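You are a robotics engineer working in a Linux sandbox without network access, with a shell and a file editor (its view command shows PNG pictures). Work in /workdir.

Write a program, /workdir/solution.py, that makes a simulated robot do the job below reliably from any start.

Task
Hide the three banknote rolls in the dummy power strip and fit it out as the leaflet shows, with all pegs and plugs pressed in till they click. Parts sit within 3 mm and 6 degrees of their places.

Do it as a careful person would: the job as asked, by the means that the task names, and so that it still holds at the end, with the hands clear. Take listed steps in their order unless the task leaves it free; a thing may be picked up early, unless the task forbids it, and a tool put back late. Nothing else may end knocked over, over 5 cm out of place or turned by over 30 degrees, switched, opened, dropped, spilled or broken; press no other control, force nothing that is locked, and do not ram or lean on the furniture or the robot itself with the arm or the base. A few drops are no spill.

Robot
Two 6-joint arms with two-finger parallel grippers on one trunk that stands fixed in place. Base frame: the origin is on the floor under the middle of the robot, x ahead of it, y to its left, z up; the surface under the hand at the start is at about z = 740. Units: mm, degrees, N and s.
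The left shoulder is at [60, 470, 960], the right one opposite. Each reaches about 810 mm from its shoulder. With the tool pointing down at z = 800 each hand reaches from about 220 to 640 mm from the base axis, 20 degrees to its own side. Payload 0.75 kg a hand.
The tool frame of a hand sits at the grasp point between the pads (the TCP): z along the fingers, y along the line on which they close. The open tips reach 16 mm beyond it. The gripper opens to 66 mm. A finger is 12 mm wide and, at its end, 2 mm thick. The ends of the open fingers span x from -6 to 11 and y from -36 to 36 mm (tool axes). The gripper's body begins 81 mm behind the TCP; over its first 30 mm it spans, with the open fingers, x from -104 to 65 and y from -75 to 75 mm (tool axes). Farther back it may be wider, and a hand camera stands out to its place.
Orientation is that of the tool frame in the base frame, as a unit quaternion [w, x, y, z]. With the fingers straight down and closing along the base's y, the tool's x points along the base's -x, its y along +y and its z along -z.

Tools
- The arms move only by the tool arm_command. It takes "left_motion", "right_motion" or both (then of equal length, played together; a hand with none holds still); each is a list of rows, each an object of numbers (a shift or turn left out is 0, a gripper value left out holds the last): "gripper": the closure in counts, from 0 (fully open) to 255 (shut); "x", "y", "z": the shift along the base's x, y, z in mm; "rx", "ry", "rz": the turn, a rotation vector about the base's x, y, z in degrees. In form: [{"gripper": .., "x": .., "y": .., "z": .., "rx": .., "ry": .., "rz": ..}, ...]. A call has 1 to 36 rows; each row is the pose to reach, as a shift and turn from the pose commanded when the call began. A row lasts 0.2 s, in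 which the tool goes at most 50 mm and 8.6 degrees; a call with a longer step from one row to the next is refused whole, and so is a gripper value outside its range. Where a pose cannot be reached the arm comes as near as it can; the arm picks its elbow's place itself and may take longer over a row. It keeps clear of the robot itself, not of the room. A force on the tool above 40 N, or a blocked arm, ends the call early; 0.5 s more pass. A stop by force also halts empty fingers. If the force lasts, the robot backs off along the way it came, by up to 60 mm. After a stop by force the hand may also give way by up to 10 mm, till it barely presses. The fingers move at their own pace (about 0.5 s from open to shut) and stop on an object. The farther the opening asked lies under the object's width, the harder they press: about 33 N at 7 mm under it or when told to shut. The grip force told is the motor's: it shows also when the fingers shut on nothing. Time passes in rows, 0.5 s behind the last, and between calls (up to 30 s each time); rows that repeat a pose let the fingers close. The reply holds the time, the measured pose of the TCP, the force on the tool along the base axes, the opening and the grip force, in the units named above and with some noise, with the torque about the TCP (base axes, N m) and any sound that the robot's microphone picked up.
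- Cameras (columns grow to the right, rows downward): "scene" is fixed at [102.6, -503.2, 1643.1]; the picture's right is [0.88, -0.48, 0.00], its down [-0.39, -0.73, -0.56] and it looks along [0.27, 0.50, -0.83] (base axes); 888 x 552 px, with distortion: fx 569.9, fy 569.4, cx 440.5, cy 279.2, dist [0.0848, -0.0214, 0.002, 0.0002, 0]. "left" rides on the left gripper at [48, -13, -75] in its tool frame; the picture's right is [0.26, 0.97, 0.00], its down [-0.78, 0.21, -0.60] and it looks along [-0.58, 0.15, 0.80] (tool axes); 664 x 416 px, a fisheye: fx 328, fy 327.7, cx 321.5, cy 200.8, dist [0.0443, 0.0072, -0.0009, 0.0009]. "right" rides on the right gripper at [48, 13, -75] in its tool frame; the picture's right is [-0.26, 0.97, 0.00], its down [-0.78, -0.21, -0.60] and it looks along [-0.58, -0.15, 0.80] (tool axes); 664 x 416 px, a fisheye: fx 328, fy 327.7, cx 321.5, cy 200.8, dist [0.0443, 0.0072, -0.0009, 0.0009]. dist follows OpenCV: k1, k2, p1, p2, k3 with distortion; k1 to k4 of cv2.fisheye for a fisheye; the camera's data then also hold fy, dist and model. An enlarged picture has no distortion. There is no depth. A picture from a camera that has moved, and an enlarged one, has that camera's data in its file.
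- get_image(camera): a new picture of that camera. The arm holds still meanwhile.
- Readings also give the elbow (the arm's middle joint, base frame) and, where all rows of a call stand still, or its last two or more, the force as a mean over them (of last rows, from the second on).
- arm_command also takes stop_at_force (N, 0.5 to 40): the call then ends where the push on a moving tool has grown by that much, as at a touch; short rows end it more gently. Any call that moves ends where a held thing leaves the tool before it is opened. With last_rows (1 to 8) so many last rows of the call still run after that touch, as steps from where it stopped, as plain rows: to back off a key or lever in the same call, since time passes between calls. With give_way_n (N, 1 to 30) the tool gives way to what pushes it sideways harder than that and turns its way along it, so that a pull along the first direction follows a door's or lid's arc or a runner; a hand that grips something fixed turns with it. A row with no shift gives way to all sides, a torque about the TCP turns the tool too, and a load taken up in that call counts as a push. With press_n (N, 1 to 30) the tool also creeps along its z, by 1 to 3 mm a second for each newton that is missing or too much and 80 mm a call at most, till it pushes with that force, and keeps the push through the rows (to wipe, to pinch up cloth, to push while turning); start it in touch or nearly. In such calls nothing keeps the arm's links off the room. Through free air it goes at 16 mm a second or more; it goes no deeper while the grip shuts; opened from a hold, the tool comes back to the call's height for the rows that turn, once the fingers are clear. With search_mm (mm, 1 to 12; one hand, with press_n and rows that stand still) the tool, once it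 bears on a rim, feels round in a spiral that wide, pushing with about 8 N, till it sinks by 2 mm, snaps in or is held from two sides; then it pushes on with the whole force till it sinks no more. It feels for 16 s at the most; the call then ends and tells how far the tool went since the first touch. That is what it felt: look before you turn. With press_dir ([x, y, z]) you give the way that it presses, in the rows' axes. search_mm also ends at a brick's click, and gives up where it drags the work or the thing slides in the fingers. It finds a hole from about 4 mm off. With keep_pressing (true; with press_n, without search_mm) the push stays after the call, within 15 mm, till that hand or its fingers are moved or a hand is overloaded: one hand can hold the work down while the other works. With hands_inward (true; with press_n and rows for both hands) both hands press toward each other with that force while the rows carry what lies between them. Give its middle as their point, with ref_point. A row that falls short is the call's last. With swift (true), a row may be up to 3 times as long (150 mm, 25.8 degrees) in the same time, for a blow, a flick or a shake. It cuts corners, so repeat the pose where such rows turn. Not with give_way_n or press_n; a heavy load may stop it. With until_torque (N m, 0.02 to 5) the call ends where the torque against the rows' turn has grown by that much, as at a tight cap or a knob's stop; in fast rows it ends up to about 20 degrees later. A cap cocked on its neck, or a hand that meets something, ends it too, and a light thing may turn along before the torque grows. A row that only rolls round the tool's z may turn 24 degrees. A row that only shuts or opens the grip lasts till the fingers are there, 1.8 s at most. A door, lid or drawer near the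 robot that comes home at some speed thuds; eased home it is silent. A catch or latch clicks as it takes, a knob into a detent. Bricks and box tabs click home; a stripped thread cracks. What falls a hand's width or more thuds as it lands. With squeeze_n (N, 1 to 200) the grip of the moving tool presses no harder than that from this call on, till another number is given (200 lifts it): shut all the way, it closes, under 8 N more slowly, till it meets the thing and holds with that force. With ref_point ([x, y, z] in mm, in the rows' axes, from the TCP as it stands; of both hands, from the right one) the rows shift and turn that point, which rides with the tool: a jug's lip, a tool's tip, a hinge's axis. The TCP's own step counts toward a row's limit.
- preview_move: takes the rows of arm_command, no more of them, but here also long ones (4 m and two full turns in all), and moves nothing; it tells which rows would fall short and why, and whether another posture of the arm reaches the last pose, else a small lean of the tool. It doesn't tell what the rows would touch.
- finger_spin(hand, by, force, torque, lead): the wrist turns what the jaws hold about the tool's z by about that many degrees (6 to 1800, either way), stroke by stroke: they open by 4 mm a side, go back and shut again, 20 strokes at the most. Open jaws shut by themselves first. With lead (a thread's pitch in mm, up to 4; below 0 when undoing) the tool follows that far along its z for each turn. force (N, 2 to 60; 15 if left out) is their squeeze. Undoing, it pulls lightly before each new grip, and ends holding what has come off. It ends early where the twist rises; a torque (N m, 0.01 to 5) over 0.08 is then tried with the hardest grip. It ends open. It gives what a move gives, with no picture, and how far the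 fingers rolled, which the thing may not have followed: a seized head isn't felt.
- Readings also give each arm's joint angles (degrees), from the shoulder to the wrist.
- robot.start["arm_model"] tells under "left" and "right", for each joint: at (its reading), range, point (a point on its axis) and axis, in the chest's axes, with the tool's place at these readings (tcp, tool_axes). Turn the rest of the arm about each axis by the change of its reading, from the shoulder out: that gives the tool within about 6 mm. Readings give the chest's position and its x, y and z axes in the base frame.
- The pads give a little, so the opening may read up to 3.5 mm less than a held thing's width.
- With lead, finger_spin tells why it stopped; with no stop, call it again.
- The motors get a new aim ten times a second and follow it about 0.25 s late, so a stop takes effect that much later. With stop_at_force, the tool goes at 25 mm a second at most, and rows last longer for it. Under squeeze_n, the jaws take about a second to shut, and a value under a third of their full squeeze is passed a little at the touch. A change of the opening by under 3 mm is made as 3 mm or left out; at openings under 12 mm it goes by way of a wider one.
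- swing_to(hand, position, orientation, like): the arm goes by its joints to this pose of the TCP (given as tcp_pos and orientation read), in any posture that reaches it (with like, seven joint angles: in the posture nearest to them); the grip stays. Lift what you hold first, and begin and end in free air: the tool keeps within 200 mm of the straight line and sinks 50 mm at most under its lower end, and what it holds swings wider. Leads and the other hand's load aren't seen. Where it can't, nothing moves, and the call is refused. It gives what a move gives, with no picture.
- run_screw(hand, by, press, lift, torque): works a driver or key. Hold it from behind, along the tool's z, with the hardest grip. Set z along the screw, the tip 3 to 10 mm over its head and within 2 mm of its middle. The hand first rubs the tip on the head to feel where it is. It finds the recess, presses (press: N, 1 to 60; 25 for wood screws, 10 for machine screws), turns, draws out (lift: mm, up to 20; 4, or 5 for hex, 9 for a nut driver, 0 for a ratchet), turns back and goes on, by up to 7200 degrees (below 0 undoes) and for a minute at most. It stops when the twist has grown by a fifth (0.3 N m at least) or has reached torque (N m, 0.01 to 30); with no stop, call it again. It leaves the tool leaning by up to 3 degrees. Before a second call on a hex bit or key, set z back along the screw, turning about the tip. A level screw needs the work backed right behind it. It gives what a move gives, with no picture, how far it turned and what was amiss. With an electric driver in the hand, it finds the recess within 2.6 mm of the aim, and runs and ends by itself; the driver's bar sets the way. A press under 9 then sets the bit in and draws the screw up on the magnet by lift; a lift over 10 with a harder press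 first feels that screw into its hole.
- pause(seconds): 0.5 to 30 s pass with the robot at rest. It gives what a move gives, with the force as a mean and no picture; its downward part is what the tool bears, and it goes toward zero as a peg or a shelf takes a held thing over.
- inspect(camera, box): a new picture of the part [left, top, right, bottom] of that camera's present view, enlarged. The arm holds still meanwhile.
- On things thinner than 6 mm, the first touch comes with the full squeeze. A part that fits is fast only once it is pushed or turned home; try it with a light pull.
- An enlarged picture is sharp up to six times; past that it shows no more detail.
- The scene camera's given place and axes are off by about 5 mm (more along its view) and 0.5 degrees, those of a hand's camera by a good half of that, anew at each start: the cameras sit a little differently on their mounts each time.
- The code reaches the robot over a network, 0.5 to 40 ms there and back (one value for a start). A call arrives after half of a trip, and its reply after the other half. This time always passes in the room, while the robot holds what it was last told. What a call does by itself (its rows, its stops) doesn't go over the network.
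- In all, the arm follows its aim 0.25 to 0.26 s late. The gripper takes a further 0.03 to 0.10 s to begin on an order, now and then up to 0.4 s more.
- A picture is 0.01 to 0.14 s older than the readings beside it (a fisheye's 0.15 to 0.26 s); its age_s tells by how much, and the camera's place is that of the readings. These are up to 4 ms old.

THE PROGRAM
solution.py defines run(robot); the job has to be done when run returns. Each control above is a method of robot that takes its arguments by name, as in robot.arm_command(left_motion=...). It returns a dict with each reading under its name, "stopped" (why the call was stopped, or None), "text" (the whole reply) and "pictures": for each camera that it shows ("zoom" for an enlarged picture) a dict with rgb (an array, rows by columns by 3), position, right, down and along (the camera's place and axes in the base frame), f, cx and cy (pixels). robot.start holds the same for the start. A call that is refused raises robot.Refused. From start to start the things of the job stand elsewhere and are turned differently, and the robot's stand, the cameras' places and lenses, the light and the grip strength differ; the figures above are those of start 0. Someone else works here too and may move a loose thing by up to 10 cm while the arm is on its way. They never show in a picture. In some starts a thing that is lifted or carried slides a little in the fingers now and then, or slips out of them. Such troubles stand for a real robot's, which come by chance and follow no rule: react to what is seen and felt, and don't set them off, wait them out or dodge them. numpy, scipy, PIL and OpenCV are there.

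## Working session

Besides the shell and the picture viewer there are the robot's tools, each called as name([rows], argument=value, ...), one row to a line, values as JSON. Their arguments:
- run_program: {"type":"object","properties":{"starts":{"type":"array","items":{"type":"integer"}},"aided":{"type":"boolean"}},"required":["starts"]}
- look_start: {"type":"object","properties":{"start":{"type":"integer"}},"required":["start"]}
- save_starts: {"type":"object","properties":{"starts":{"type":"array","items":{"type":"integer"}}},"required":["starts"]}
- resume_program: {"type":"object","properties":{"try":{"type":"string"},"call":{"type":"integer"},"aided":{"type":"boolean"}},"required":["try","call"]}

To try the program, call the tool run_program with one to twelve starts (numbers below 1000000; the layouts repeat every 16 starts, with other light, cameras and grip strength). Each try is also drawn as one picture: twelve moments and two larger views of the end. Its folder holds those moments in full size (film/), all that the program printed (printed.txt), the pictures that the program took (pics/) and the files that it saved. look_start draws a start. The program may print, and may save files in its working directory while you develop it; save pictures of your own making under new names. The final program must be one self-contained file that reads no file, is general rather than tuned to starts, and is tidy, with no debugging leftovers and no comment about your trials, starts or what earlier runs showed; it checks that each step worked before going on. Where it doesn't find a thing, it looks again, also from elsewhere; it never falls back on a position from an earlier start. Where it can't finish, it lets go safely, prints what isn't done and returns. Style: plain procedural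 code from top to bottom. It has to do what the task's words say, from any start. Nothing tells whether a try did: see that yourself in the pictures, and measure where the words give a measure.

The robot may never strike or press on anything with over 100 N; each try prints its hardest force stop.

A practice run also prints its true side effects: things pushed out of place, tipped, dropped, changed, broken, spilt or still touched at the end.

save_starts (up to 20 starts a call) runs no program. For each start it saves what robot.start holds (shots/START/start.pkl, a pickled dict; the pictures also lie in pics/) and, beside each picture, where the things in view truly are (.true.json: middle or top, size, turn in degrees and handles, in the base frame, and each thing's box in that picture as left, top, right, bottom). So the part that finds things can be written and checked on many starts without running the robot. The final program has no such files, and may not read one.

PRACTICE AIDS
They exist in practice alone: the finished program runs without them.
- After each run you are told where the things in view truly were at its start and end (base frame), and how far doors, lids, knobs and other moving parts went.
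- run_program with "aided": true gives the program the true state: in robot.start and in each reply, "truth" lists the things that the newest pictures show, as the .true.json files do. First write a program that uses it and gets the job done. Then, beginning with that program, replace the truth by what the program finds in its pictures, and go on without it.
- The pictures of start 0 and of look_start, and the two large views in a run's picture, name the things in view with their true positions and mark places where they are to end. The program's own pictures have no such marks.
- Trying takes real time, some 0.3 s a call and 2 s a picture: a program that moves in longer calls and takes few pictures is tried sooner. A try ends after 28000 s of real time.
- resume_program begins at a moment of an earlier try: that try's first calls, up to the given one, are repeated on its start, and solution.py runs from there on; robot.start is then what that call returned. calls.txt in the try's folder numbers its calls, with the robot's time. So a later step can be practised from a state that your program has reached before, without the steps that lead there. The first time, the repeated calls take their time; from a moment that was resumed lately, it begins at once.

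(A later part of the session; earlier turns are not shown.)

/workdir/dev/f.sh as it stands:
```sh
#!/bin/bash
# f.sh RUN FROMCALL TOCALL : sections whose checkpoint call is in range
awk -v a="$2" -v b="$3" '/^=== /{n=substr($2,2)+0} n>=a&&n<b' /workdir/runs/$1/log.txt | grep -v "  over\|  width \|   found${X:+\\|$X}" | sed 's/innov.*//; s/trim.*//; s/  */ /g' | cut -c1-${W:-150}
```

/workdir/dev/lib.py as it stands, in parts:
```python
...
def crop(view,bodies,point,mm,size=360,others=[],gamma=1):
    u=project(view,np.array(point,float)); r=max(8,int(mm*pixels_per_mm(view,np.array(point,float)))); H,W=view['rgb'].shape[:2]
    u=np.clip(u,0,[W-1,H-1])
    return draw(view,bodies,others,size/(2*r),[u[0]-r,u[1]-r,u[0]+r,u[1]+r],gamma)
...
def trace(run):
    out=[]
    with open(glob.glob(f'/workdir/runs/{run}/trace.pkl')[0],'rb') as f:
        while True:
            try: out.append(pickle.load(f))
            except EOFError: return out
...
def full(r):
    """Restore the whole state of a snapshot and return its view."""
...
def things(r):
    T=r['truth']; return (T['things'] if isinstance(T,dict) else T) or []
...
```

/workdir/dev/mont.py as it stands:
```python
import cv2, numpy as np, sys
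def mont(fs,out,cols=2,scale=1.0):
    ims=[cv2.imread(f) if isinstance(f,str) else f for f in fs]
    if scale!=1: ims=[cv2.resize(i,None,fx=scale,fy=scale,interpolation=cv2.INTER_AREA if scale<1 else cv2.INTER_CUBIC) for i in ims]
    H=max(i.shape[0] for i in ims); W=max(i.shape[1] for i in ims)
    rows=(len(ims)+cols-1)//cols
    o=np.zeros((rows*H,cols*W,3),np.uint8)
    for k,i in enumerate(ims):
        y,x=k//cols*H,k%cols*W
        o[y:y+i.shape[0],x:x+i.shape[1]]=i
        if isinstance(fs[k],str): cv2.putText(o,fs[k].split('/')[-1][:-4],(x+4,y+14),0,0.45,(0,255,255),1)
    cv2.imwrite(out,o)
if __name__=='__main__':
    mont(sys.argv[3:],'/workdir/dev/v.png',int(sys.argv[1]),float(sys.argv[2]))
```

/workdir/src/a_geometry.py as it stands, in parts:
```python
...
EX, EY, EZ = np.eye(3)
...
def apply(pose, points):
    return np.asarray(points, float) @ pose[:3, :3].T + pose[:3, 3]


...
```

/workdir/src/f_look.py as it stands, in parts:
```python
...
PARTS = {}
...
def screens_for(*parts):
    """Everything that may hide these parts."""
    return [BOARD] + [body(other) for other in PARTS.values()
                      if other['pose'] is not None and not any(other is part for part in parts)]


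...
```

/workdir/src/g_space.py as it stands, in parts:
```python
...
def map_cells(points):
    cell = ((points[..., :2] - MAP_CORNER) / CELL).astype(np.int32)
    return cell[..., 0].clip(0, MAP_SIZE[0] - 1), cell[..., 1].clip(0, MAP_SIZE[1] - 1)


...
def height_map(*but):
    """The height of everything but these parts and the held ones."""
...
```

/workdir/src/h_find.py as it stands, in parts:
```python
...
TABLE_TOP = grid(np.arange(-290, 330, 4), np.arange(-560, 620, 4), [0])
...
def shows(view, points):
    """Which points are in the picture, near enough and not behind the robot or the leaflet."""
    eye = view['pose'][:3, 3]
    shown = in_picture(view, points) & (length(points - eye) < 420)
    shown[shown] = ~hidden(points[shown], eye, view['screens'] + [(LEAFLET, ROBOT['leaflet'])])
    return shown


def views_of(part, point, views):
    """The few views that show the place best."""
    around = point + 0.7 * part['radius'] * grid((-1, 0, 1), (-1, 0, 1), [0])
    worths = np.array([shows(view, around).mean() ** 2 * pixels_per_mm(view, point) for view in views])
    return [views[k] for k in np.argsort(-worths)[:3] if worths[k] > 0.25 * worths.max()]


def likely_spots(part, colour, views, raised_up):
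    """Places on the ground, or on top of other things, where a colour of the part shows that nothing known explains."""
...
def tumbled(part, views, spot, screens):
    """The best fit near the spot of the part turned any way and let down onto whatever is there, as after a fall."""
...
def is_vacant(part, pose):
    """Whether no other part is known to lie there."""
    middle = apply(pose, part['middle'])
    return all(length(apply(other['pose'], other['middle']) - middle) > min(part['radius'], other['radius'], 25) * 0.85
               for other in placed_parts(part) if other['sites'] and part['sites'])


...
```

run_program(starts=[23,27,28,31,46,33], aided=true)

```text
start 23: the program ran to its end; ended at 2230 s after 1250 calls; force stops 0; side effects: none; picture: runs/030_start23/film.png
truly, at the start (base frame, mm): blue banknote roll middle [568.0, 295.0, 759.0], turned 0.0 degrees; blue banknote roll middle [508.0, 295.0, 759.0], turned 0.0 degrees; blue banknote roll middle [448.0, 295.0, 759.0], turned 0.0 degrees; socket deck middle [435.0, 50.0, 756.0], turned -90.0 degrees; switch insert middle [398.0, 347.0, 762.0], turned 180.0 degrees; red socket insert middle [366.0, 446.0, 760.0], turned -50.0 degrees; yellow socket insert middle [596.0, 400.0, 760.0], turned 100.0 degrees; green socket insert middle [309.0, 273.0, 760.0], turned 4.0 degrees; blue socket insert middle [458.0, 445.0, 760.0], turned -114.0 degrees; face frame middle [343.0, 50.0, 754.0], turned -90.0 degrees; locking peg middle [416.0, -262.0, 757.0], turned 94.0 degrees; locking peg middle [295.0, -234.0, 751.0], turned 121.0 degrees; phone charger middle [558.0, -275.0, 779.0], turned -90.0 degrees; mains adaptor middle [296.0, -310.0, 764.0], turned 176.0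 degrees; night light middle [660.0, -208.0, 761.0], turned 45.0 degrees; mosquito repeller middle [481.0, -337.0, 768.0], turned -108.0 degrees
truly, at the end (base frame, mm): socket deck middle [528.0, 50.0, 782.0], turned -90.0 degrees; switch insert middle [528.0, 158.0, 797.0], turned 90.0 degrees; red socket insert middle [527.0, 105.0, 795.0], turned 90.0 degrees; yellow socket insert middle [528.0, 51.0, 795.0], turned 90.0 degrees; green socket insert middle [527.0, -3.0, 795.0], turned 90.0 degrees; blue socket insert middle [527.0, -58.0, 795.0], turned -90.0 degrees; face frame middle [528.0, 50.0, 796.0], turned -90.0 degrees; locking peg middle [528.0, -98.0, 792.0], turned -92.0 degrees; locking peg middle [528.0, 198.0, 791.0], turned -46.0 degrees; phone charger middle [527.0, 105.0, 819.0], turned 90.0 degrees; mains adaptor middle [528.0, 51.0, 822.0], turned -90.0 degrees; night light middle [527.0, -4.0, 819.0], turned -90.0 degrees; mosquito repeller middle [527.0, -58.0, 813.0], turned -90.0 degrees; usb lamp middle [527.0, 105.0, 866.0], turned -91.0 degrees
roll 3: it slipped out of the fingers
blue socket: it slipped out of the fingers
left peg: it slipped out of the fingers
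right peg: it slipped out of the fingers
adaptor: it slipped out of the fingers
charger: it slipped out of the fingers
The rolls are hidden and the power strip is fitted out.

start 27: the program ran to its end; ended at 2342 s after 1256 calls; force stops 1, the hardest at 40 N; side effects: none; picture: runs/030_start27/film.png
truly, at the start (base frame, mm): blue banknote roll middle [568.0, 295.0, 759.0], turned 0.0 degrees; blue banknote roll middle [508.0, 295.0, 759.0], turned 0.0 degrees; blue banknote roll middle [448.0, 295.0, 759.0], turned 0.0 degrees; socket deck middle [435.0, 50.0, 756.0], turned -90.0 degrees; switch insert middle [390.0, 252.0, 762.0], turned 21.0 degrees; red socket insert middle [395.0, 357.0, 760.0], turned 79.0 degrees; yellow socket insert middle [683.0, 355.0, 752.0], turned 116.0 degrees; green socket insert middle [302.0, 386.0, 760.0], turned -96.0 degrees; blue socket insert middle [476.0, 442.0, 760.0], turned -46.0 degrees; face frame middle [343.0, 50.0, 754.0], turned -90.0 degrees; locking peg middle [436.0, -353.0, 757.0], turned 131.0 degrees; locking peg middle [326.0, -304.0, 757.0], turned -162.0 degrees; phone charger middle [514.0, -293.0, 761.0], turned 26.0 degrees; mains adaptor middle [463.0, -190.0, 782.0], turned -90.0 degrees; night light middle [590.0, -160.0, 768.0], turned -12.0 degrees; mosquito repeller middle [409.0, -303.0, 768.0], turned -148.0 degrees
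truly, at the end (base frame, mm): socket deck middle [527.0, 49.0, 782.0], turned -90.0 degrees; switch insert middle [527.0, 157.0, 797.0], turned 90.0 degrees; red socket insert middle [527.0, 103.0, 795.0], turned 90.0 degrees; yellow socket insert middle [527.0, 49.0, 795.0], turned 90.0 degrees; green socket insert middle [527.0, -5.0, 795.0], turned 90.0 degrees; blue socket insert middle [528.0, -58.0, 795.0], turned -90.0 degrees; face frame middle [527.0, 49.0, 796.0], turned -90.0 degrees; locking peg middle [527.0, 198.0, 791.0], turned -158.0 degrees; locking peg middle [528.0, -98.0, 791.0], turned 171.0 degrees; phone charger middle [527.0, 104.0, 818.0], turned 90.0 degrees; mains adaptor middle [527.0, 48.0, 822.0], turned -90.0 degrees; night light middle [527.0, -4.0, 819.0], turned 90.0 degrees; mosquito repeller middle [528.0, -59.0, 813.0], turned -90.0 degrees; usb lamp middle [527.0, 104.0, 866.0], turned -90.0 degrees
roll 2: it slipped out of the fingers
roll 3: it slipped out of the fingers
yellow socket: it slipped out of the fingers
red socket: it slipped out of the fingers
blue socket: it slipped out of the fingers
left peg: it slipped out of the fingers
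charger: it slipped out of the fingers
repeller: it slipped out of the fingers
repeller: it slid in the fingers
The rolls are hidden and the power strip is fitted out.

start 28: the program ran to its end; ended at 2940 s after 1448 calls; force stops 3, the hardest at 43 N; side effects: none; picture: runs/030_start28/film.png
truly, at the start (base frame, mm): blue banknote roll middle [518.0, 245.0, 759.0], turned 0.0 degrees; blue banknote roll middle [458.0, 245.0, 759.0], turned 0.0 degrees; blue banknote roll middle [398.0, 245.0, 759.0], turned 0.0 degrees; socket deck middle [385.0, 0.0, 756.0], turned -90.0 degrees; switch insert middle [281.0, 413.0, 762.0], turned -138.0 degrees; red socket insert middle [349.0, 319.0, 760.0], turned -57.0 degrees; yellow socket insert middle [520.0, 332.0, 760.0], turned 82.0 degrees; green socket insert middle [553.0, 405.0, 760.0], turned -80.0 degrees; blue socket insert middle [443.0, 360.0, 760.0], turned -90.0 degrees; face frame middle [293.0, 0.0, 754.0], turned -90.0 degrees; locking peg middle [350.0, -356.0, 757.0], turned 124.0 degrees; locking peg middle [382.0, -324.0, 757.0], turned 14.0 degrees; phone charger middle [483.0, -386.0, 761.0], turned 162.0 degrees; mains adaptor middle [417.0, -401.0, 764.0], turned -111.0 degrees; night light middle [605.0, -237.0, 760.0], turned 4.0 degrees; mosquito repeller middle [431.0, -279.0, 768.0], turned 173.0 degrees
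truly, at the end (base frame, mm): socket deck middle [478.0, 0.0, 782.0], turned -90.0 degrees; switch insert middle [478.0, 109.0, 797.0], turned -90.0 degrees; red socket insert middle [477.0, 55.0, 795.0], turned 90.0 degrees; yellow socket insert middle [478.0, 1.0, 795.0], turned -90.0 degrees; blue socket insert middle [478.0, -107.0, 795.0], turned -90.0 degrees; face frame middle [478.0, 0.0, 796.0], turned -90.0 degrees; locking peg middle [477.0, 148.0, 791.0], turned 89.0 degrees; locking peg middle [478.0, -148.0, 791.0], turned 154.0 degrees; phone charger middle [477.0, 54.0, 818.0], turned 90.0 degrees; mains adaptor middle [478.0, -1.0, 822.0], turned -90.0 degrees; night light middle [478.0, -54.0, 819.0], turned 90.0 degrees; mosquito repeller middle [478.0, -108.0, 813.0], turned -90.0 degrees; usb lamp middle [478.0, 54.0, 867.0], turned 89.0 degrees
roll 3: it slipped out of the fingers
roll 3: there is no way to take it
roll 3: there is no way to take it
switch: it slipped out of the fingers
green socket: it slipped out of the fingers
green socket: it slipped out of the fingers
blue socket: it slipped out of the fingers
yellow socket: it slipped out of the fingers
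right peg: it slipped out of the fingers
charger: it slipped out of the fingers
charger: the fingers did not get round it
charger: it slid in the fingers
adaptor: it slipped out of the fingers
adaptor: it slipped out of the fingers
adaptor: there is no way to take it
adaptor: there is no way to take it
adaptor: there is no way to take it
adaptor: there is no way to take it
adaptor: there is no way to take it
adaptor: there is no way to take it
adaptor: there is no way to take it
repeller: the fingers did not get round it
repeller: the fingers did not get round it
adaptor: there is no way to take it
adaptor: there is no way to take it
stick: it slipped out of the fingers
stick: it is not to be seen
The rolls are hidden and the power strip is fitted out.

start 31: the program ran to its end; ended at 2960 s after 1617 calls; force stops 4, the hardest at 47 N; side effects: none; picture: runs/030_start31/film.png
truly, at the start (base frame, mm): blue banknote roll middle [568.0, 295.0, 759.0], turned 0.0 degrees; blue banknote roll middle [508.0, 295.0, 759.0], turned 0.0 degrees; blue banknote roll middle [448.0, 295.0, 759.0], turned 0.0 degrees; socket deck middle [435.0, 50.0, 756.0], turned -90.0 degrees; switch insert middle [380.0, 277.0, 762.0], turned -173.0 degrees; red socket insert middle [435.0, 386.0, 760.0], turned 79.0 degrees; yellow socket insert middle [752.0, 360.0, 752.0], turned -90.0 degrees; green socket insert middle [326.0, 368.0, 760.0], turned -144.0 degrees; blue socket insert middle [559.0, 418.0, 760.0], turned -58.0 degrees; face frame middle [343.0, 50.0, 754.0], turned -90.0 degrees; locking peg middle [545.0, -332.0, 757.0], turned 123.0 degrees; locking peg middle [392.0, -199.0, 757.0], turned -171.0 degrees; phone charger middle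 [595.0, -286.0, 761.0], turned 146.0 degrees; mains adaptor middle [466.0, -338.0, 764.0], turned 106.0 degrees; night light middle [521.0, -151.0, 769.0], turned -97.0 degrees; mosquito repeller middle [309.0, -318.0, 768.0], turned -169.0 degrees
truly, at the end (base frame, mm): socket deck middle [527.0, 48.0, 782.0], turned -90.0 degrees; switch insert middle [527.0, 156.0, 797.0], turned -90.0 degrees; red socket insert middle [527.0, 102.0, 795.0], turned -90.0 degrees; yellow socket insert middle [527.0, 47.0, 795.0], turned -90.0 degrees; green socket insert middle [527.0, -6.0, 795.0], turned -89.0 degrees; blue socket insert middle [526.0, -61.0, 795.0], turned 90.0 degrees; face frame middle [527.0, 47.0, 796.0], turned -90.0 degrees; locking peg middle [527.0, 196.0, 791.0], turned 81.0 degrees; phone charger middle [527.0, 102.0, 818.0], turned 90.0 degrees; mains adaptor middle [527.0, 48.0, 822.0], turned 90.0 degrees; night light middle [527.0, -7.0, 819.0], turned -89.0 degrees; mosquito repeller middle [526.0, -61.0, 813.0], turned -90.0 degrees; usb lamp middle [528.0, 103.0, 866.0], turned -91.0 degrees
roll 2: it slipped out of the fingers
switch: it slipped out of the fingers
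blue socket: it slipped out of the fingers
green socket: it slipped out of the fingers
green socket: it is not to be seen
green socket: it is not to be seen
yellow socket: it slid in the fingers
yellow socket: it slipped out of the fingers
yellow socket: it slid in the fingers
yellow socket: it slid in the fingers
yellow socket: it slid in the fingers
yellow socket: it slid in the fingers
yellow socket: it slid in the fingers
yellow socket: it slid in the fingers
left peg: it slipped out of the fingers
right peg: it slipped out of the fingers
The rolls are hidden and the power strip is fitted out.

start 46: the program ran to its end; ended at 2513 s after 1363 calls; force stops 0; side effects: none; picture: runs/030_start46/film.png
truly, at the start (base frame, mm): blue banknote roll middle [618.0, 245.0, 759.0], turned 0.0 degrees; blue banknote roll middle [558.0, 245.0, 759.0], turned 0.0 degrees; blue banknote roll middle [498.0, 245.0, 759.0], turned 0.0 degrees; socket deck middle [485.0, 0.0, 756.0], turned -90.0 degrees; switch insert middle [381.0, 231.0, 762.0], turned 52.0 degrees; red socket insert middle [478.0, 319.0, 760.0], turned 12.0 degrees; yellow socket insert middle [614.0, 349.0, 760.0], turned -160.0 degrees; green socket insert middle [355.0, 333.0, 760.0], turned -149.0 degrees; blue socket insert middle [542.0, 406.0, 760.0], turned 109.0 degrees; face frame middle [393.0, 0.0, 754.0], turned -90.0 degrees; locking peg middle [451.0, -197.0, 757.0], turned -167.0 degrees; locking peg middle [338.0, -121.0, 751.0], turned 142.0 degrees; phone charger middle [575.0, -308.0, 761.0], turned 161.0 degrees; mains adaptor middle [639.0, -391.0, 764.0], turned -117.0 degrees; night light middle [701.0, -274.0, 761.0], turned 42.0 degrees; mosquito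 repeller middle [505.0, -376.0, 768.0], turned -17.0 degrees
truly, at the end (base frame, mm): socket deck middle [577.0, -1.0, 782.0], turned -90.0 degrees; switch insert middle [577.0, 107.0, 797.0], turned -90.0 degrees; red socket insert middle [577.0, 53.0, 795.0], turned 90.0 degrees; yellow socket insert middle [577.0, -1.0, 795.0], turned -90.0 degrees; green socket insert middle [577.0, -55.0, 795.0], turned -90.0 degrees; blue socket insert middle [577.0, -109.0, 795.0], turned 90.0 degrees; face frame middle [577.0, -1.0, 796.0], turned -90.0 degrees; locking peg middle [577.0, -148.0, 791.0], turned -131.0 degrees; locking peg middle [577.0, 148.0, 791.0], turned 117.0 degrees; phone charger middle [577.0, 53.0, 818.0], turned 90.0 degrees; mains adaptor middle [577.0, -2.0, 822.0], turned 90.0 degrees; night light middle [577.0, -56.0, 819.0], turned -90.0 degrees; mosquito repeller middle [577.0, -109.0, 813.0], turned -90.0 degrees; usb lamp middle [577.0, 53.0, 866.0], turned 92.0 degrees
roll 2: it slipped out of the fingers
roll 3: it slid in the fingers
roll 3: it slipped out of the fingers
roll 3: there is no way to take it
green socket: it slipped out of the fingers
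frame: it is not where it was
left peg: it slipped out of the fingers
right peg: it slipped out of the fingers
charger: it slipped out of the fingers
adaptor: it slipped out of the fingers
adaptor: it slid in the fingers
stick: it slipped out of the fingers
The rolls are hidden and the power strip is fitted out.

start 33: the program ran to its end; ended at 5806 s after 3156 calls; force stops 0; side effects: none; picture: runs/030_start33/film.png
truly, at the start (base frame, mm): blue banknote roll middle [568.0, 295.0, 759.0], turned 0.0 degrees; blue banknote roll middle [508.0, 295.0, 759.0], turned 0.0 degrees; blue banknote roll middle [448.0, 295.0, 759.0], turned 0.0 degrees; socket deck middle [435.0, 50.0, 756.0], turned -90.0 degrees; switch insert middle [379.0, 258.0, 762.0], turned -140.0 degrees; red socket insert middle [430.0, 447.0, 760.0], turned 122.0 degrees; yellow socket insert middle [526.0, 404.0, 760.0], turned 122.0 degrees; green socket insert middle [324.0, 381.0, 760.0], turned -32.0 degrees; blue socket insert middle [395.0, 375.0, 760.0], turned 81.0 degrees; face frame middle [343.0, 50.0, 754.0], turned -90.0 degrees; locking peg middle [345.0, -233.0, 757.0], turned 116.0 degrees; locking peg middle [412.0, -331.0, 757.0], turned -136.0 degrees; phone charger middle [664.0, -281.0, 753.0], turned -97.0 degrees; mains adaptor middle [506.0, -205.0, 764.0], turned -35.0 degrees; night light middle [589.0, -151.0, 768.0], turned -11.0 degrees; mosquito repeller middle [491.0, -341.0, 768.0], turned -82.0 degrees
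truly, at the end (base frame, mm): socket deck middle [528.0, 50.0, 782.0], turned -90.0 degrees; switch insert middle [528.0, 157.0, 797.0], turned -90.0 degrees; red socket insert middle [527.0, 104.0, 795.0], turned -90.0 degrees; yellow socket insert middle [528.0, 49.0, 795.0], turned -90.0 degrees; green socket insert middle [528.0, -4.0, 795.0], turned -90.0 degrees; blue socket insert middle [528.0, -58.0, 795.0], turned 90.0 degrees; face frame middle [528.0, 50.0, 796.0], turned -90.0 degrees; locking peg middle [528.0, -98.0, 791.0], turned -164.0 degrees; locking peg middle [528.0, 198.0, 792.0], turned 118.0 degrees; phone charger middle [527.0, 104.0, 818.0], turned -90.0 degrees; mains adaptor middle [528.0, 50.0, 822.0], turned 90.0 degrees; night light middle [528.0, -5.0, 819.0], turned -90.0 degrees; mosquito repeller middle [528.0, -58.0, 813.0], turned -90.0 degrees; usb lamp middle [528.0, 104.0, 866.0], turned -90.0 degrees
roll 1: it slipped out of the fingers
roll 3: it slipped out of the fingers
roll 3: there is no way to take it
roll 3: there is no way to take it
switch: it slipped out of the fingers
blue socket: it slipped out of the fingers
red socket: it slipped out of the fingers
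green socket: it slipped out of the fingers
left peg: it slipped out of the fingers
right peg: it slipped out of the fingers
adaptor: it slipped out of the fingers
charger: it is not to be seen
charger: it slipped out of the fingers
night light: it slipped out of the fingers
repeller: it slipped out of the fingers
stick: it slipped out of the fingers
The rolls are hidden and the power strip is fitted out.
```

```bash
cd /workdir/dev; for s in 33 31 28; do echo "--- $s"; grep "^===\|SETBACK\|DROP" ../runs/030_start$s/log.txt | cut -c1-90 | awk '{printf "%s | ", $0} /===/{printf "\n"}' | sed 's/  */ /g; s/it slipped out of the fingers/slip/g' | cut -c1-330; done
```

```text
--- 33
=== #60 roll 1 clock 174.5 cpu 59.06 | 
 DROP roll 1 0.73 [ -7.88 135.16 133.19] | SETBACK slip | === #118 roll 2 clock 276.0 cpu 68.4 | 
=== #153 roll 3 clock 325.2 cpu 70.62 | 
 DROP roll 3 0.76 [ 4.74 -0.32 110.73] | SETBACK slip | SETBACK there is no way to take it | SETBACK there is no way to take it | === #269 deck clock 563.9 cpu 90.48 | 
=== #329 switch clock 671.9 cpu 98.3 | 
 DROP switch 0.96 [ -5.84 113.71 83.34] | SETBACK slip | === #404 yellow socket clock 799.7 cpu 114.67 | 
=== #446 blue socket clock 862.3 cpu 117.43 | 
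 DROP blue socket 0.67 [-67.15 65.53 107.04] | SETBACK slip | === #509 red socket clock 984.3 cpu 133.46 | 
 DROP red socket 0.11 [-73.79 359.09 61.84] | SETBACK slip | === #574 green socket clock 1088.1 cpu 139.38 | 
 DROP green socket 0.46 [-53. 133.5 145.95] | SETBACK slip | === #648 frame clock 1225.8 cpu 146.56 | 
=== #711 left peg clock 1334.5 cpu 150.52 | 
 DROP left peg 0.98 [-112.45 -120.13 48.39] | SETBACK slip | === #784 right peg clock 1484.0 cpu 169.99 | 
 DROP right peg 0.68 [ -89.46 -165.06 178.54] | SETBACK slip | === #928 adaptor clock 1803.2 cpu 221.1 | 
 DROP adaptor 0.53 [ -89.35 -252.32 180.16] | SETBACK slip | === #1037 charger clock 1989.4 cpu 230.81 | 
 SETBACK it is not to be seen | DROP charger 1.0 [-150.16 -30.23 41.64] | SETBACK slip | === #1198 night light clock 2424.9 cpu 381.99 | 
 DROP night light 1.0 [-166.75 -177.11 50.58] | SETBACK slip | === #1274 repeller clock 2575.4 cpu 393.84 | 
 DROP repeller 0.3 [ -53.76 -337.39 104.28] | SETBACK slip | === #1382 stick clock 2781.4 cpu 409.53 | 
 DROP stick 0.35 [ -98.09 -294.86 156.02] | SETBACK slip | === #1710 stick clock 3334.8 cpu 434.88 | 
=== #2038 stick clock 3895.6 cpu 464.04 | 
=== #2382 stick clock 4493.9 cpu 488.06 | 
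=== #2713 stick clock 5061.4 cpu 517.77 | 
=== #3034 stick clock 5593.0 cpu 546.02 | 
=== #3156 end clock 5806.1 cpu 557.36 | 
--- 31
=== #43 roll 1 clock 113.7 cpu 35.6 | 
=== #74 roll 2 clock 162.3 cpu 37.89 | 
 DROP roll 2 0.86 [ 7.94 31.81 91.12] | SETBACK slip | === #144 roll 3 clock 289.8 cpu 50.55 | 
=== #184 deck clock 363.0 cpu 61.41 | 
=== #245 red socket clock 464.1 cpu 70.4 | 
=== #286 switch clock 529.0 cpu 73.1 | 
 DROP switch 0.11 [-124.83 219.3 58.7 ] | SETBACK slip | === #344 blue socket clock 620.1 cpu 78.57 | 
 DROP blue socket 1.0 [-98.24 -51.83 30.69] | SETBACK slip | === #408 green socket clock 724.3 cpu 84.82 | 
 DROP green socket 0.76 [ 0.42 28.84 109.55] | SETBACK slip | SETBACK it is not to be seen | SETBACK it is not to be seen | === #497 yellow socket clock 887.7 cpu 97.43 | 
 SETBACK it slid in the fingers | DROP yellow socket 0.56 [ 6.24 -7.67 92.42] | SETBACK slip | === #613 yellow socket clock 1155.2 cpu 181.44 | 
 SETBACK it slid in the fingers | SETBACK it slid in the fingers | SETBACK it slid in the fingers | SETBACK it slid in the fingers | SETBACK it slid in the fingers | SETBACK it slid in the fingers | === #843 green socket clock 1568.0 cpu 246.74 | 
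=== #985 yellow socket clock 1864.8 cpu 305.12 | 
=== #1026 frame clock 1930.8 cpu 308.74 | 
=== #1090 left peg clock 2030.7 cpu 312.46 | 
 DROP left peg 0.39 [-127.5 -145.14 37.88] | SETBACK slip | === #1162 right peg clock 2160.5 cpu 331.38 | 
 DROP right peg 0.07 [ -4.73 -369.52 79.79] | SETBACK slip | === #1237 charger clock 2323.3 cpu 357.93 | 
=== #1320 adaptor clock 2448.9 cpu 364.2 | 
=== #1399 night light clock 2570.1 cpu 369.67 | 
=== #1445 repeller clock 2651.1 cpu 375.33 | 
=== #1521 stick clock 2788.1 cpu 380.25 | 
=== #1617 end clock 2959.9 cpu 391.13 | 
--- 28
=== #41 roll 1 clock 111.2 cpu 37.59 | 
=== #77 roll 2 clock 169.9 cpu 39.99 | 
=== #109 roll 3 clock 221.1 cpu 42.99 | 
 DROP roll 3 0.11 [-74.25 -55.61 91.41] | SETBACK slip | SETBACK there is no way to take it | SETBACK there is no way to take it | === #230 deck clock 450.8 cpu 65.01 | 
=== #290 switch clock 552.4 cpu 73.21 | 
 DROP switch 1.0 [ 1.98 107.55 70.7 ] | SETBACK slip | === #323 red socket clock 615.3 cpu 83.99 | 
=== #356 green socket clock 662.6 cpu 86.66 | 
 SETBACK slip | DROP green socket 1.0 [ 0.68 -53.26 70.23] | SETBACK slip | === #437 blue socket clock 817.2 cpu 107.88 | 
 DROP blue socket 1.0 [ -2.18 -107.03 69.01] | SETBACK slip | === #494 yellow socket clock 916.9 cpu 114.01 | 
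 DROP yellow socket 0.26 [ 30.02 263.1 124.4 ] | SETBACK slip | === #599 green socket clock 1125.0 cpu 139.04 | 
=== #612 frame clock 1163.6 cpu 140.68 | 
=== #676 left peg clock 1266.7 cpu 145.1 | 
=== #761 right peg clock 1413.2 cpu 164.28 | 
 DROP right peg 0.23 [-104.16 -285.16 114.76] | SETBACK slip | === #837 charger clock 1572.7 cpu 193.58 | 
 DROP charger 0.32 [ 10.89 -283.68 121.9 ] | SETBACK slip | SETBACK the fingers did not get round it | SETBACK it slid in the fingers | === #969 night light clock 1816.1 cpu 229.41 | 
=== #1019 adaptor clock 1899.5 cpu 237.44 | 
 DROP adaptor 0.93 [ 7.31 -32.11 143.44] | SETBACK slip | SETBACK slip | SETBACK there is no way to take it | SETBACK there is no way to take it | SETBACK there is no way to take it | SETBACK there is no way to take it | SETBACK there is no way to take it | SETBACK there is no way to take it | SETBACK there is no way to take it 
 SETBACK the fingers did not get round it | SETBACK the fingers did not get round it | === #1220 adaptor clock 2370.2 cpu 299.67 | 
 SETBACK there is no way to take it | SETBACK there is no way to take it | === #1322 stick clock 2558.4 cpu 309.7 | 
 DROP stick 1.0 [ 1.25 54.07 139.92] | SETBACK slip | SETBACK it is not to be seen | === #1448 end clock 2939.5 cpu 470.58 | 
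```

View /workdir/runs/030_start31/film.png

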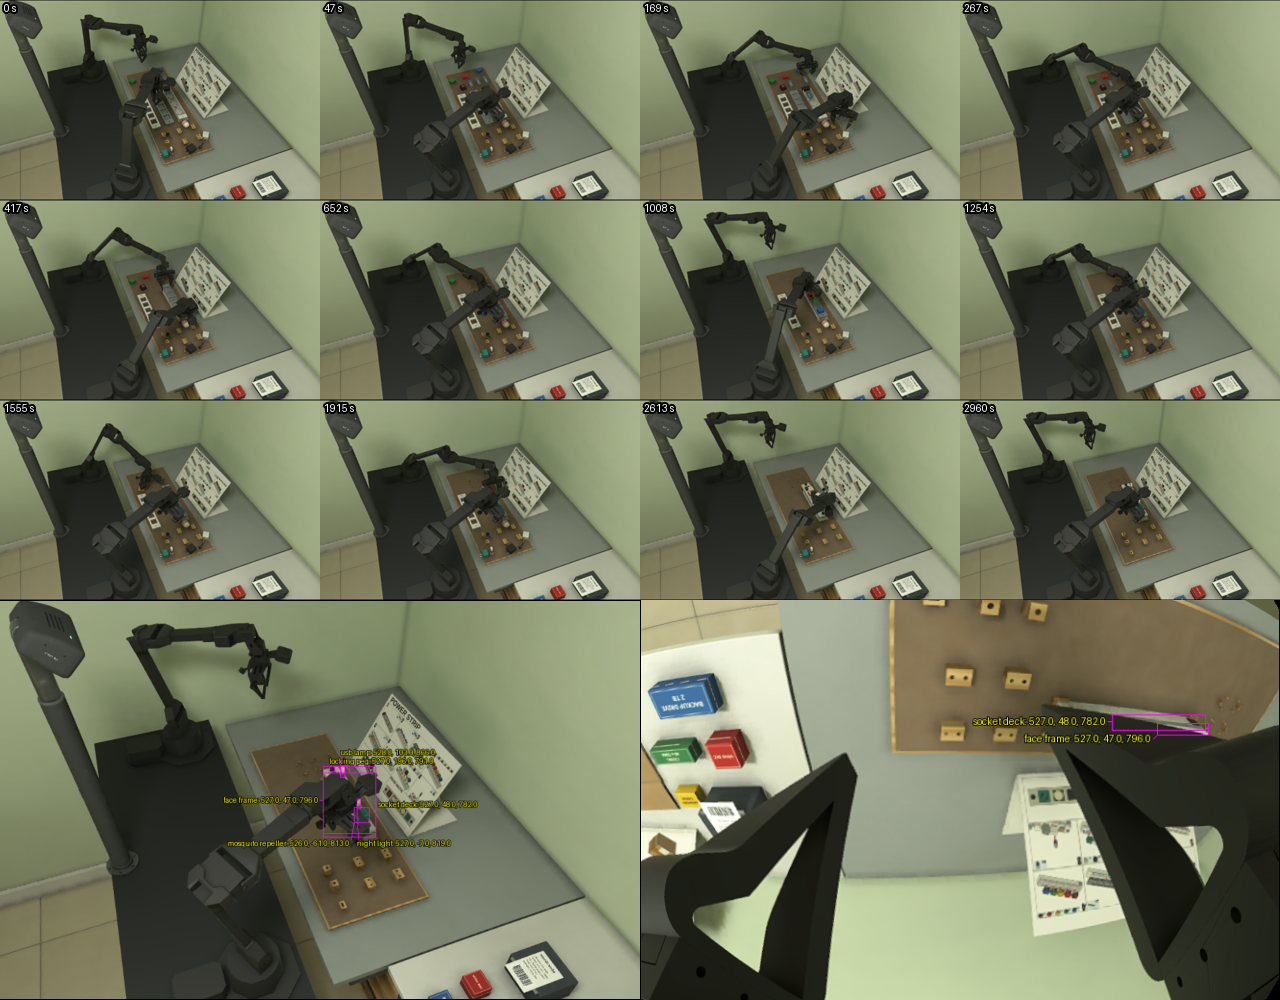

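```bash
cd /workdir/dev; W=170 X="there\|grip \|miss\|widths" ./f.sh 030_start33 1382 1711 | head -70
```

```text
=== #1382 stick clock 2781.4 cpu 409.53
stick 0 2781.4
 close stick 0.84 0.81
 off seat [-169.86 -419.04 -87.64 0.23 -0.78 0.25] 0
 plan 3.78 8 9 [('right', ([ 0.01, -0.64, -0.77]))] [-169.47 -365.27 13.3 ]
 place False 8 0.0 3.41
 DROP stick 0.35 [ -98.09 -294.86 156.02]
 #1400 arm_command None ['heard: thud']
 SETBACK it slipped out of the fingers
stick 1 2819.7
 close stick 0.88 1.0
 off seat [ -90.9 -512.61 -104.39 -55.4 62.88 69.05] 0
 plan 0.14 8 17 [('right', ([-0.02, -0.14, -0.99]))] [ -90.51 -458.83 -3.45]
 place False 8 1.42 51.2
stick 2 2876.1
 close stick 0.91 0.99
 off seat [-180.88 -241.75 -96.34 -68.35 69.99 68.63] 0
 plan 0.22 8 17 [('right', ([-0., -0., -1.]))] [-180.49 -187.98 4.6 ]
 place False 8 0.0 50.01
stick 3 2928.6
 close stick 0.86 1.0
 off seat [-170.67 -207.03 -95.64 49.32 -80.57 44.1 ] 0
 plan 0.42 8 17 [('right', ([-0.04, 0.04, -1. ]))] [-170.28 -153.26 5.31]
 place False 8 1.55 51.11
stick 4 2990.2
 close stick 0.96 0.96
 off seat [-170.45 -206.32 -90.84 53.32 -84.82 43.14] 0
 plan 0.18 8 17 [('right', ([-0.08, -0.02, -1. ]))] [-170.06 -152.55 10.1 ]
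 place False 8 0.0 50.02
stick 5 3033.0
 close stick 0.89 0.98
 off seat [-171.54 -207.92 -96. 46.71 -81.29 47.31] 0
 plan 0.29 8 17 [('right', ([ 0., -0., -1.]))] [-171.16 -154.14 4.95]
 place False 8 2.38 51.68
stick 6 3079.7
 close stick 1.01 0.96
 off seat [-170.21 -206.53 -93.28 46.13 -81.93 46.06] 0
 plan 0.11 8 17 [('right', ([-0.08, -0.14, -0.99]))] [-169.82 -152.76 7.66]
 place False 8 0.51 50.37
stick 7 3126.3
 close stick 0.85 1.0
 off seat [-170.01 -206.6 -96.26 46.67 -81.52 46.11] 0
 plan 0.2 8 17 [('right', ([-0. , 0.01, -1. ]))] [-169.62 -152.83 4.69]
 place False 8 0.0 50.01
stick 8 3176.8
 close stick 0.93 0.97
 off seat [-170.88 -206.99 -95.51 47.29 -76.49 42.94] 0
 plan 0.2 8 17 [('right', ([-0.1 , -0. , -0.99]))] [-170.49 -153.21 5.43]
 place False 8 1.36 50.98
=== #1710 stick clock 3334.8 cpu 434.88
stick 0 3334.8
 close stick 0.89 0.99
 off seat [-170.85 -207.03 -95.14 44.34 -84.31 50.46] 0
 plan 0.2 8 17 [('right', ([ 0.08, -0.03, -1. ]))] [-170.46 -153.25 5.8 ]
 place False 8 1.79 51.29
stick 1 3384.0
 close stick 0.87 0.99
 off seat [-170.17 -207.12 -96.27 46.3 -81.69 46.36] 0
 plan 0.1 8 17 [('right', ([ 0., 0., -1.]))] [-169.79 -153.34 4.67]
 place False 8 2.38 51.69
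stick 2 3434.3
 close stick 0.86 1.0
 off seat [-168.05 -206.64 -92.2 46.82 -81.17 46.87] 0
 plan 0.21 8 17 [('right', ([-0.17, -0.3 , -0.94]))] [-167.66 -152.87 8.74]
 refit 0.9 [-1.93 0.04 -0.31 -2.35 2.79 -0.21]
 place False 8 2.5 51.89
stick 3 3487.1
 close stick 0.87 1.0
 off seat [-169.88 -203.68 -94.54 46.74 -82.4 48.34] 0
 plan 0.13 8 17 [('right', ([-0.06, -0.15, -0.99]))] [-169.49 -149.9 6.4 ]
```

```bash
cd /workdir/dev; W=150 X="miss\|widths\|settle" ./f.sh 030_start31 408 700 | head -130
```

```text
=== #408 green socket clock 724.3 cpu 84.82
green socket 0 724.3
 close green socket 0.89 1.0
 off seat [-201.16 373.44 -35.02 2.35 0.51 -54.1 ] 0
 plan 1.03 8 37 [('left', ([-0.45, -0.3 , -0.84]))] [-201.52 319.34 0.79]
 there green socket 1.0 0.83
 there green socket 1.0 0.86
 grip left 0.98 0.98 [ 0.23 -0.3 0.94 0.78 1.32 0.6 ] 
 place True 8 0.0 0.71
 DROP green socket 0.76 [ 0.42 28.84 109.55]
 SETBACK it slipped out of the fingers
green socket 1 762.7
 SETBACK it is not to be seen
green socket 2 828.2
 SETBACK it is not to be seen
=== #497 yellow socket clock 887.7 cpu 97.43
yellow socket 0 887.7
 close yellow socket 0.91 0.95
 off seat [224.27 310.76 -42.95 0.48 -0.04 0.58] 0
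 plan 2.37 8 42 [('left', ([ 0.63, -0.23, -0.74]))] [223.99 310.66 -7.11]
 there yellow socket 0.5 0.88
 there yellow socket 1.0 0.97
 grip left 1.0 1.0 [ 0.38 -1.23 -1.75 5.96 1.15 0.99] 
 place False 8 0.0 2.65
 grip left 0.75 0.75 [-0.05 -0.03 0.02 0.19 0.03 0.09] 
 grip left 0.72 0.72 [ 0.05 -0.01 -0.01 0.04 0.02 0.02] 
 grip left 0.74 0.74 [ 0.08 -0.01 -0.03 0.04 0.1 -0.01] 
yellow socket 1 942.7
 close yellow socket 0.88 1.0
 off seat [-158.68 218.74 -35.48 -0.28 0.19 59.55] 0
 plan 0.6 8 37 [('left', ([-0.36, 0.21, -0.91]))] [-158.96 218.64 0.37]
 there yellow socket 1.0 0.89
 there yellow socket 1.0 0.95
 grip left 1.01 1.01 [ 0.22 0.07 0.31 -0.19 0.87 -0.26] 
 place True 8 0.0 0.35
 grip left 1.01 1.01 [ 0.05 0.05 -0.03 0.21 -0.01 0.17] 
 grip left 0.98 0.98 [ 0.2 0.08 -0.12 -0.34 0.07 -0.22] 
 #550 arm_command stopped in row 2 (left hand): the force on the tool passed its limit at 41 N (the readings are from after the stop); the commanded p
 grip left 0.68 0.93 [ 2.65 -0.01 -2.17 -1.97 5.45 -0.3 ] 
 SETBACK it slid in the fingers
yellow socket 2 982.6
 place True 8 0.0 0.36
 DROP yellow socket 0.56 [ 6.24 -7.67 92.42]
 SETBACK it slipped out of the fingers
 check switch 1.0 0.87
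 check red socket 0.95 0.63
 check blue socket 1.0 0.77
=== #613 yellow socket clock 1155.2 cpu 181.44
yellow socket 0 1155.2
 close yellow socket 0.89 1.0
 off seat [ 20.62 11.45 17.81 -29.72 8.64 2.83] 0
 plan 1.59 8 37 [('left', ([-0.08, -0.81, -0.58]))] [20.32 11.08 54.15]
 there yellow socket 0.96 0.92
 there yellow socket 1.0 0.88
 grip left 0.98 0.98 [ 1.72 -0.14 -0.07 1.22 0.87 0.76] 
 place True 8 0.0 0.42
 grip left 0.94 0.94 [ 0. -0.05 -0.11 0.06 -0.06 0.13] 
 grip left 0.51 0.95 [ 5.35 -0. -1.58 -0.33 17.42 -0.46] 
 SETBACK it slid in the fingers
yellow socket 1 1194.0
 place False 8 0.0 2.12
 grip left 0.98 0.98 [-0.01 -0.03 -0.07 -0.31 -0.12 -0.04] 
 grip left 0.99 0.99 [-0.04 0.02 -0.02 -0.14 -0.1 -0.07] 
 grip left 0.98 0.98 [-0.05 0.03 -0. -0.07 -0.1 -0.07] 
yellow socket 2 1221.3
 close yellow socket 0.96 0.98
 off seat [-158.26 218.3 -36.42 0.39 -0.89 61.68] 0
 plan 0.73 8 37 [('left', ([ 0.17, 0.32, -0.93]))] [-158.24 217.8 0.1 ]
 there yellow socket 1.0 0.84
 there yellow socket 1.0 0.94
 grip left 0.97 0.97 [ 0.35 0.04 -0.23 -0.05 -0.06 0.04] 
 place True 8 0.0 0.35
 grip left 0.94 0.94 [-0.03 -0.02 0.18 0.09 -0.06 0. ] 
 grip left 0.93 0.93 [-0.04 0.09 0.02 -0.24 -0.03 -0.13] 
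 grip left 0.58 0.95 [-0.24 -0.17 -3.5 -1.59 -3.2 -0.38] 
 SETBACK it slid in the fingers
 place False 8 0.0 2.21
 grip left 0.56 1.02 [ 2.1 0.4 -2.7 0.56 4.29 -0.87] 
 grip left 1.03 1.03 [ 0.04 0.02 -0.05 0.01 0.06 0.04] 
 grip left 1.02 1.02 [ 0.02 0.01 -0.04 -0.02 0.01 -0. ] 
yellow socket 3 1295.1
 close yellow socket 0.44 1.0
 close yellow socket 0.89 1.0
 off seat [-159.54 219.15 -35.96 0.95 0.05 -31.36] 0
 plan 0.84 8 37 [('left', ([-0.26, -0.41, -0.87]))] [-158.9 219.09 0.27]
 there yellow socket 1.0 0.87
 there yellow socket 1.0 0.95
 grip left 0.99 0.99 [-0.31 -0.09 -0.19 0.29 -1.05 0.32] 
 place True 8 0.0 0.41
 grip left 0.96 0.96 [-0.01 -0. -0.06 0.12 0.02 0.04] 
 grip left 0.81 0.81 [-0.35 0.05 -0.21 -0.01 -0.09 -0.06] 
 #730 arm_command stopped in row 2 (left hand): the force on the tool passed its limit at 47 N (the readings are from after the stop); the commanded p
 grip left 0.78 1.0 [ 4.73 0.53 -0.29 -1.95 12.35 -1.29] 
 SETBACK it slid in the fingers
yellow socket 4 1369.1
 place True 8 0.0 0.38
 grip left 1.0 1.0 [-0.04 0.04 0.03 -0.13 0.04 -0.02] 
 grip left 0.58 0.95 [ 4.37 0.08 -0.54 -0.24 15.64 0.23] 
 SETBACK it slid in the fingers
yellow socket 5 1382.6
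 place False 8 0.0 2.11
 grip left 0.96 0.96 [-0.01 -0.07 0.01 -0.12 -0.11 0.09] 
 grip left 0.95 0.95 [-0.01 -0.03 -0.03 0.01 -0.08 -0.01] 
 grip left 0.93 0.93 [-0.02 -0.02 -0.01 0.01 -0.05 0.02] 
yellow socket 6 1408.8
 close yellow socket 0.9 1.0
 off seat [-158.91 219.42 -35.87 0.03 -0.35 60.09] 0
 plan 0.86 8 37 [('left', ([-0.29, 0.17, -0.94]))] [-159.12 219.27 0.46]
 there yellow socket 1.0 0.88
 there yellow socket 1.0 0.96
 grip left 0.95 0.95 [-0.07 -0.06 0.52 0.03 0.42 0.16] 
 place True 8 0.0 0.42
 grip left 0.95 0.95 [ 0.04 0.06 -0.02 0.26 -0.02 0.14] 
 grip left 0.84 0.84 [ 0.06 -0.01 -0.01 -0.05 0.05 0.03] 
 #781 arm_command stopped in row 3 (left hand): the force on the tool passed its limit at 41 N (the readings are from after the stop); the commanded p
 grip left 0.63 0.93 [ 4.43 0.52 -1.09 -1.83 12.71 -0.52] 
 SETBACK it slid in the fingers
yellow socket 7 1448.5
 place False 8 0.0 2.13
 grip left 0.99 0.99 [-0.09 0.01 0. -0.3 -0.02 -0.06] 
 grip left 0.98 0.98 [-0.02 0.01 0.01 -0.1 0. 0.03] 
 grip left 0.98 0.98 [-0.03 0.02 -0.01 -0.04 -0.08 -0.01] 
yellow socket 8 1470.8
 close yellow socket 0.48 1.0
 close yellow socket 0.73 0.96
 off seat [-161.2 221.12 -36.69 0.74 0.05 59.96] 0
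 plan 1.1 8 37 [('left', ([-0.37, 0.22, -0.9 ]))] [-161.09 220.73 0.04]
 there yellow socket 1.0 0.86
 there yellow socket 1.0 0.96
 grip left 1.01 1.01 [ 0.11 -0.17 0.32 0.27 0.6 0.23] 
```

```bash
cd /workdir/dev; export OMP_NUM_THREADS=1; cat > t11.py <<'E'
from lib import *
def say(*a): pass
def case(run,a,b,name,word,show=3):
    T=trace(run); V=[]; R=[r for r in T if a<=r['call']<=b and r['tag']=='at']
    for r in R:
        v=full(r); v['shown']=shows(v,TABLE_TOP+10*EZ); V.append(v)
    ts=[t for r in R for t in things(r) if word in t['name']]
    dk=[t for r in R for t in things(r) if 'deck' in t['name']][-1]
    p=PARTS[name]; c=np.array(ts[-1]['centre'])-[dk['centre'][0],dk['centre'][1],748]
    print(run,name,len(V),[r['call'] for r in R][:1],'true',c,ts[-1]['yaw'],ts[-1]['tilt'],'last',p['last'][:3,3],'setbacks',p['setbacks'])
    return p,V,c
if __name__=='__main__':
  ims=[]
  for args in (('030_start31',425,496,'green socket','green'),('030_start33',1037,1075,'charger','charger'),('030_start28',1345,1385,'stick','usb')):
    p,V,c=case(*args); p['pose']=None
    for up in (False,True):
        print('  ',[(round(float(g),2),s) for g,s in sorted([pair for col in p['colours'] for pair in likely_spots(p,col,V,up)],key=lambda x:-x[0])[:4]])
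    some=views_of(p,c,V); res=tumbled(p,some,c,screens_for(p)); print('   at truth',res['quality'],res['seen'],apply(res['pose'],p['middle']),res['pose'][:3,2], height_map(p)[map_cells(c)],is_vacant(p,res['pose']))
    ims+=[crop(v,[(p['shape'],res['pose'])],c,60,330,screens_for(p),.7) for v in (some*3)[:3]]
  mont(ims,'v.png',3,1)
E
python t11.py
```

```text
030_start31 green socket 32 [430] true [ -7. -23.  54.] 85.0 180 last [  1.03  26.81 110.06] setbacks 2
   []
   []
   at truth 0.7058719779585003 0.9993897118611249 [ -7.16 -22.66  55.93] [ 0.01  0.02 -1.  ] 42.2089 TrueTraceback (most recent call last):
  File "/workdir/dev/t11.py", line 15, in <module>
    p,V,c=case(*args); p['pose']=None
          ~~~~^^^^^^^
  File "/workdir/dev/t11.py", line 10, in case
    print(run,name,len(V),[r['call'] for r in R][:1],'true',c,ts[-1]['yaw'],ts[-1]['tilt'],'last',p['last'][:3,3],'setbacks',p['setbacks'])
                                                                                                  ~~~~~~~~~^^^^^^
TypeError: 'NoneType' object is not subscriptable
```

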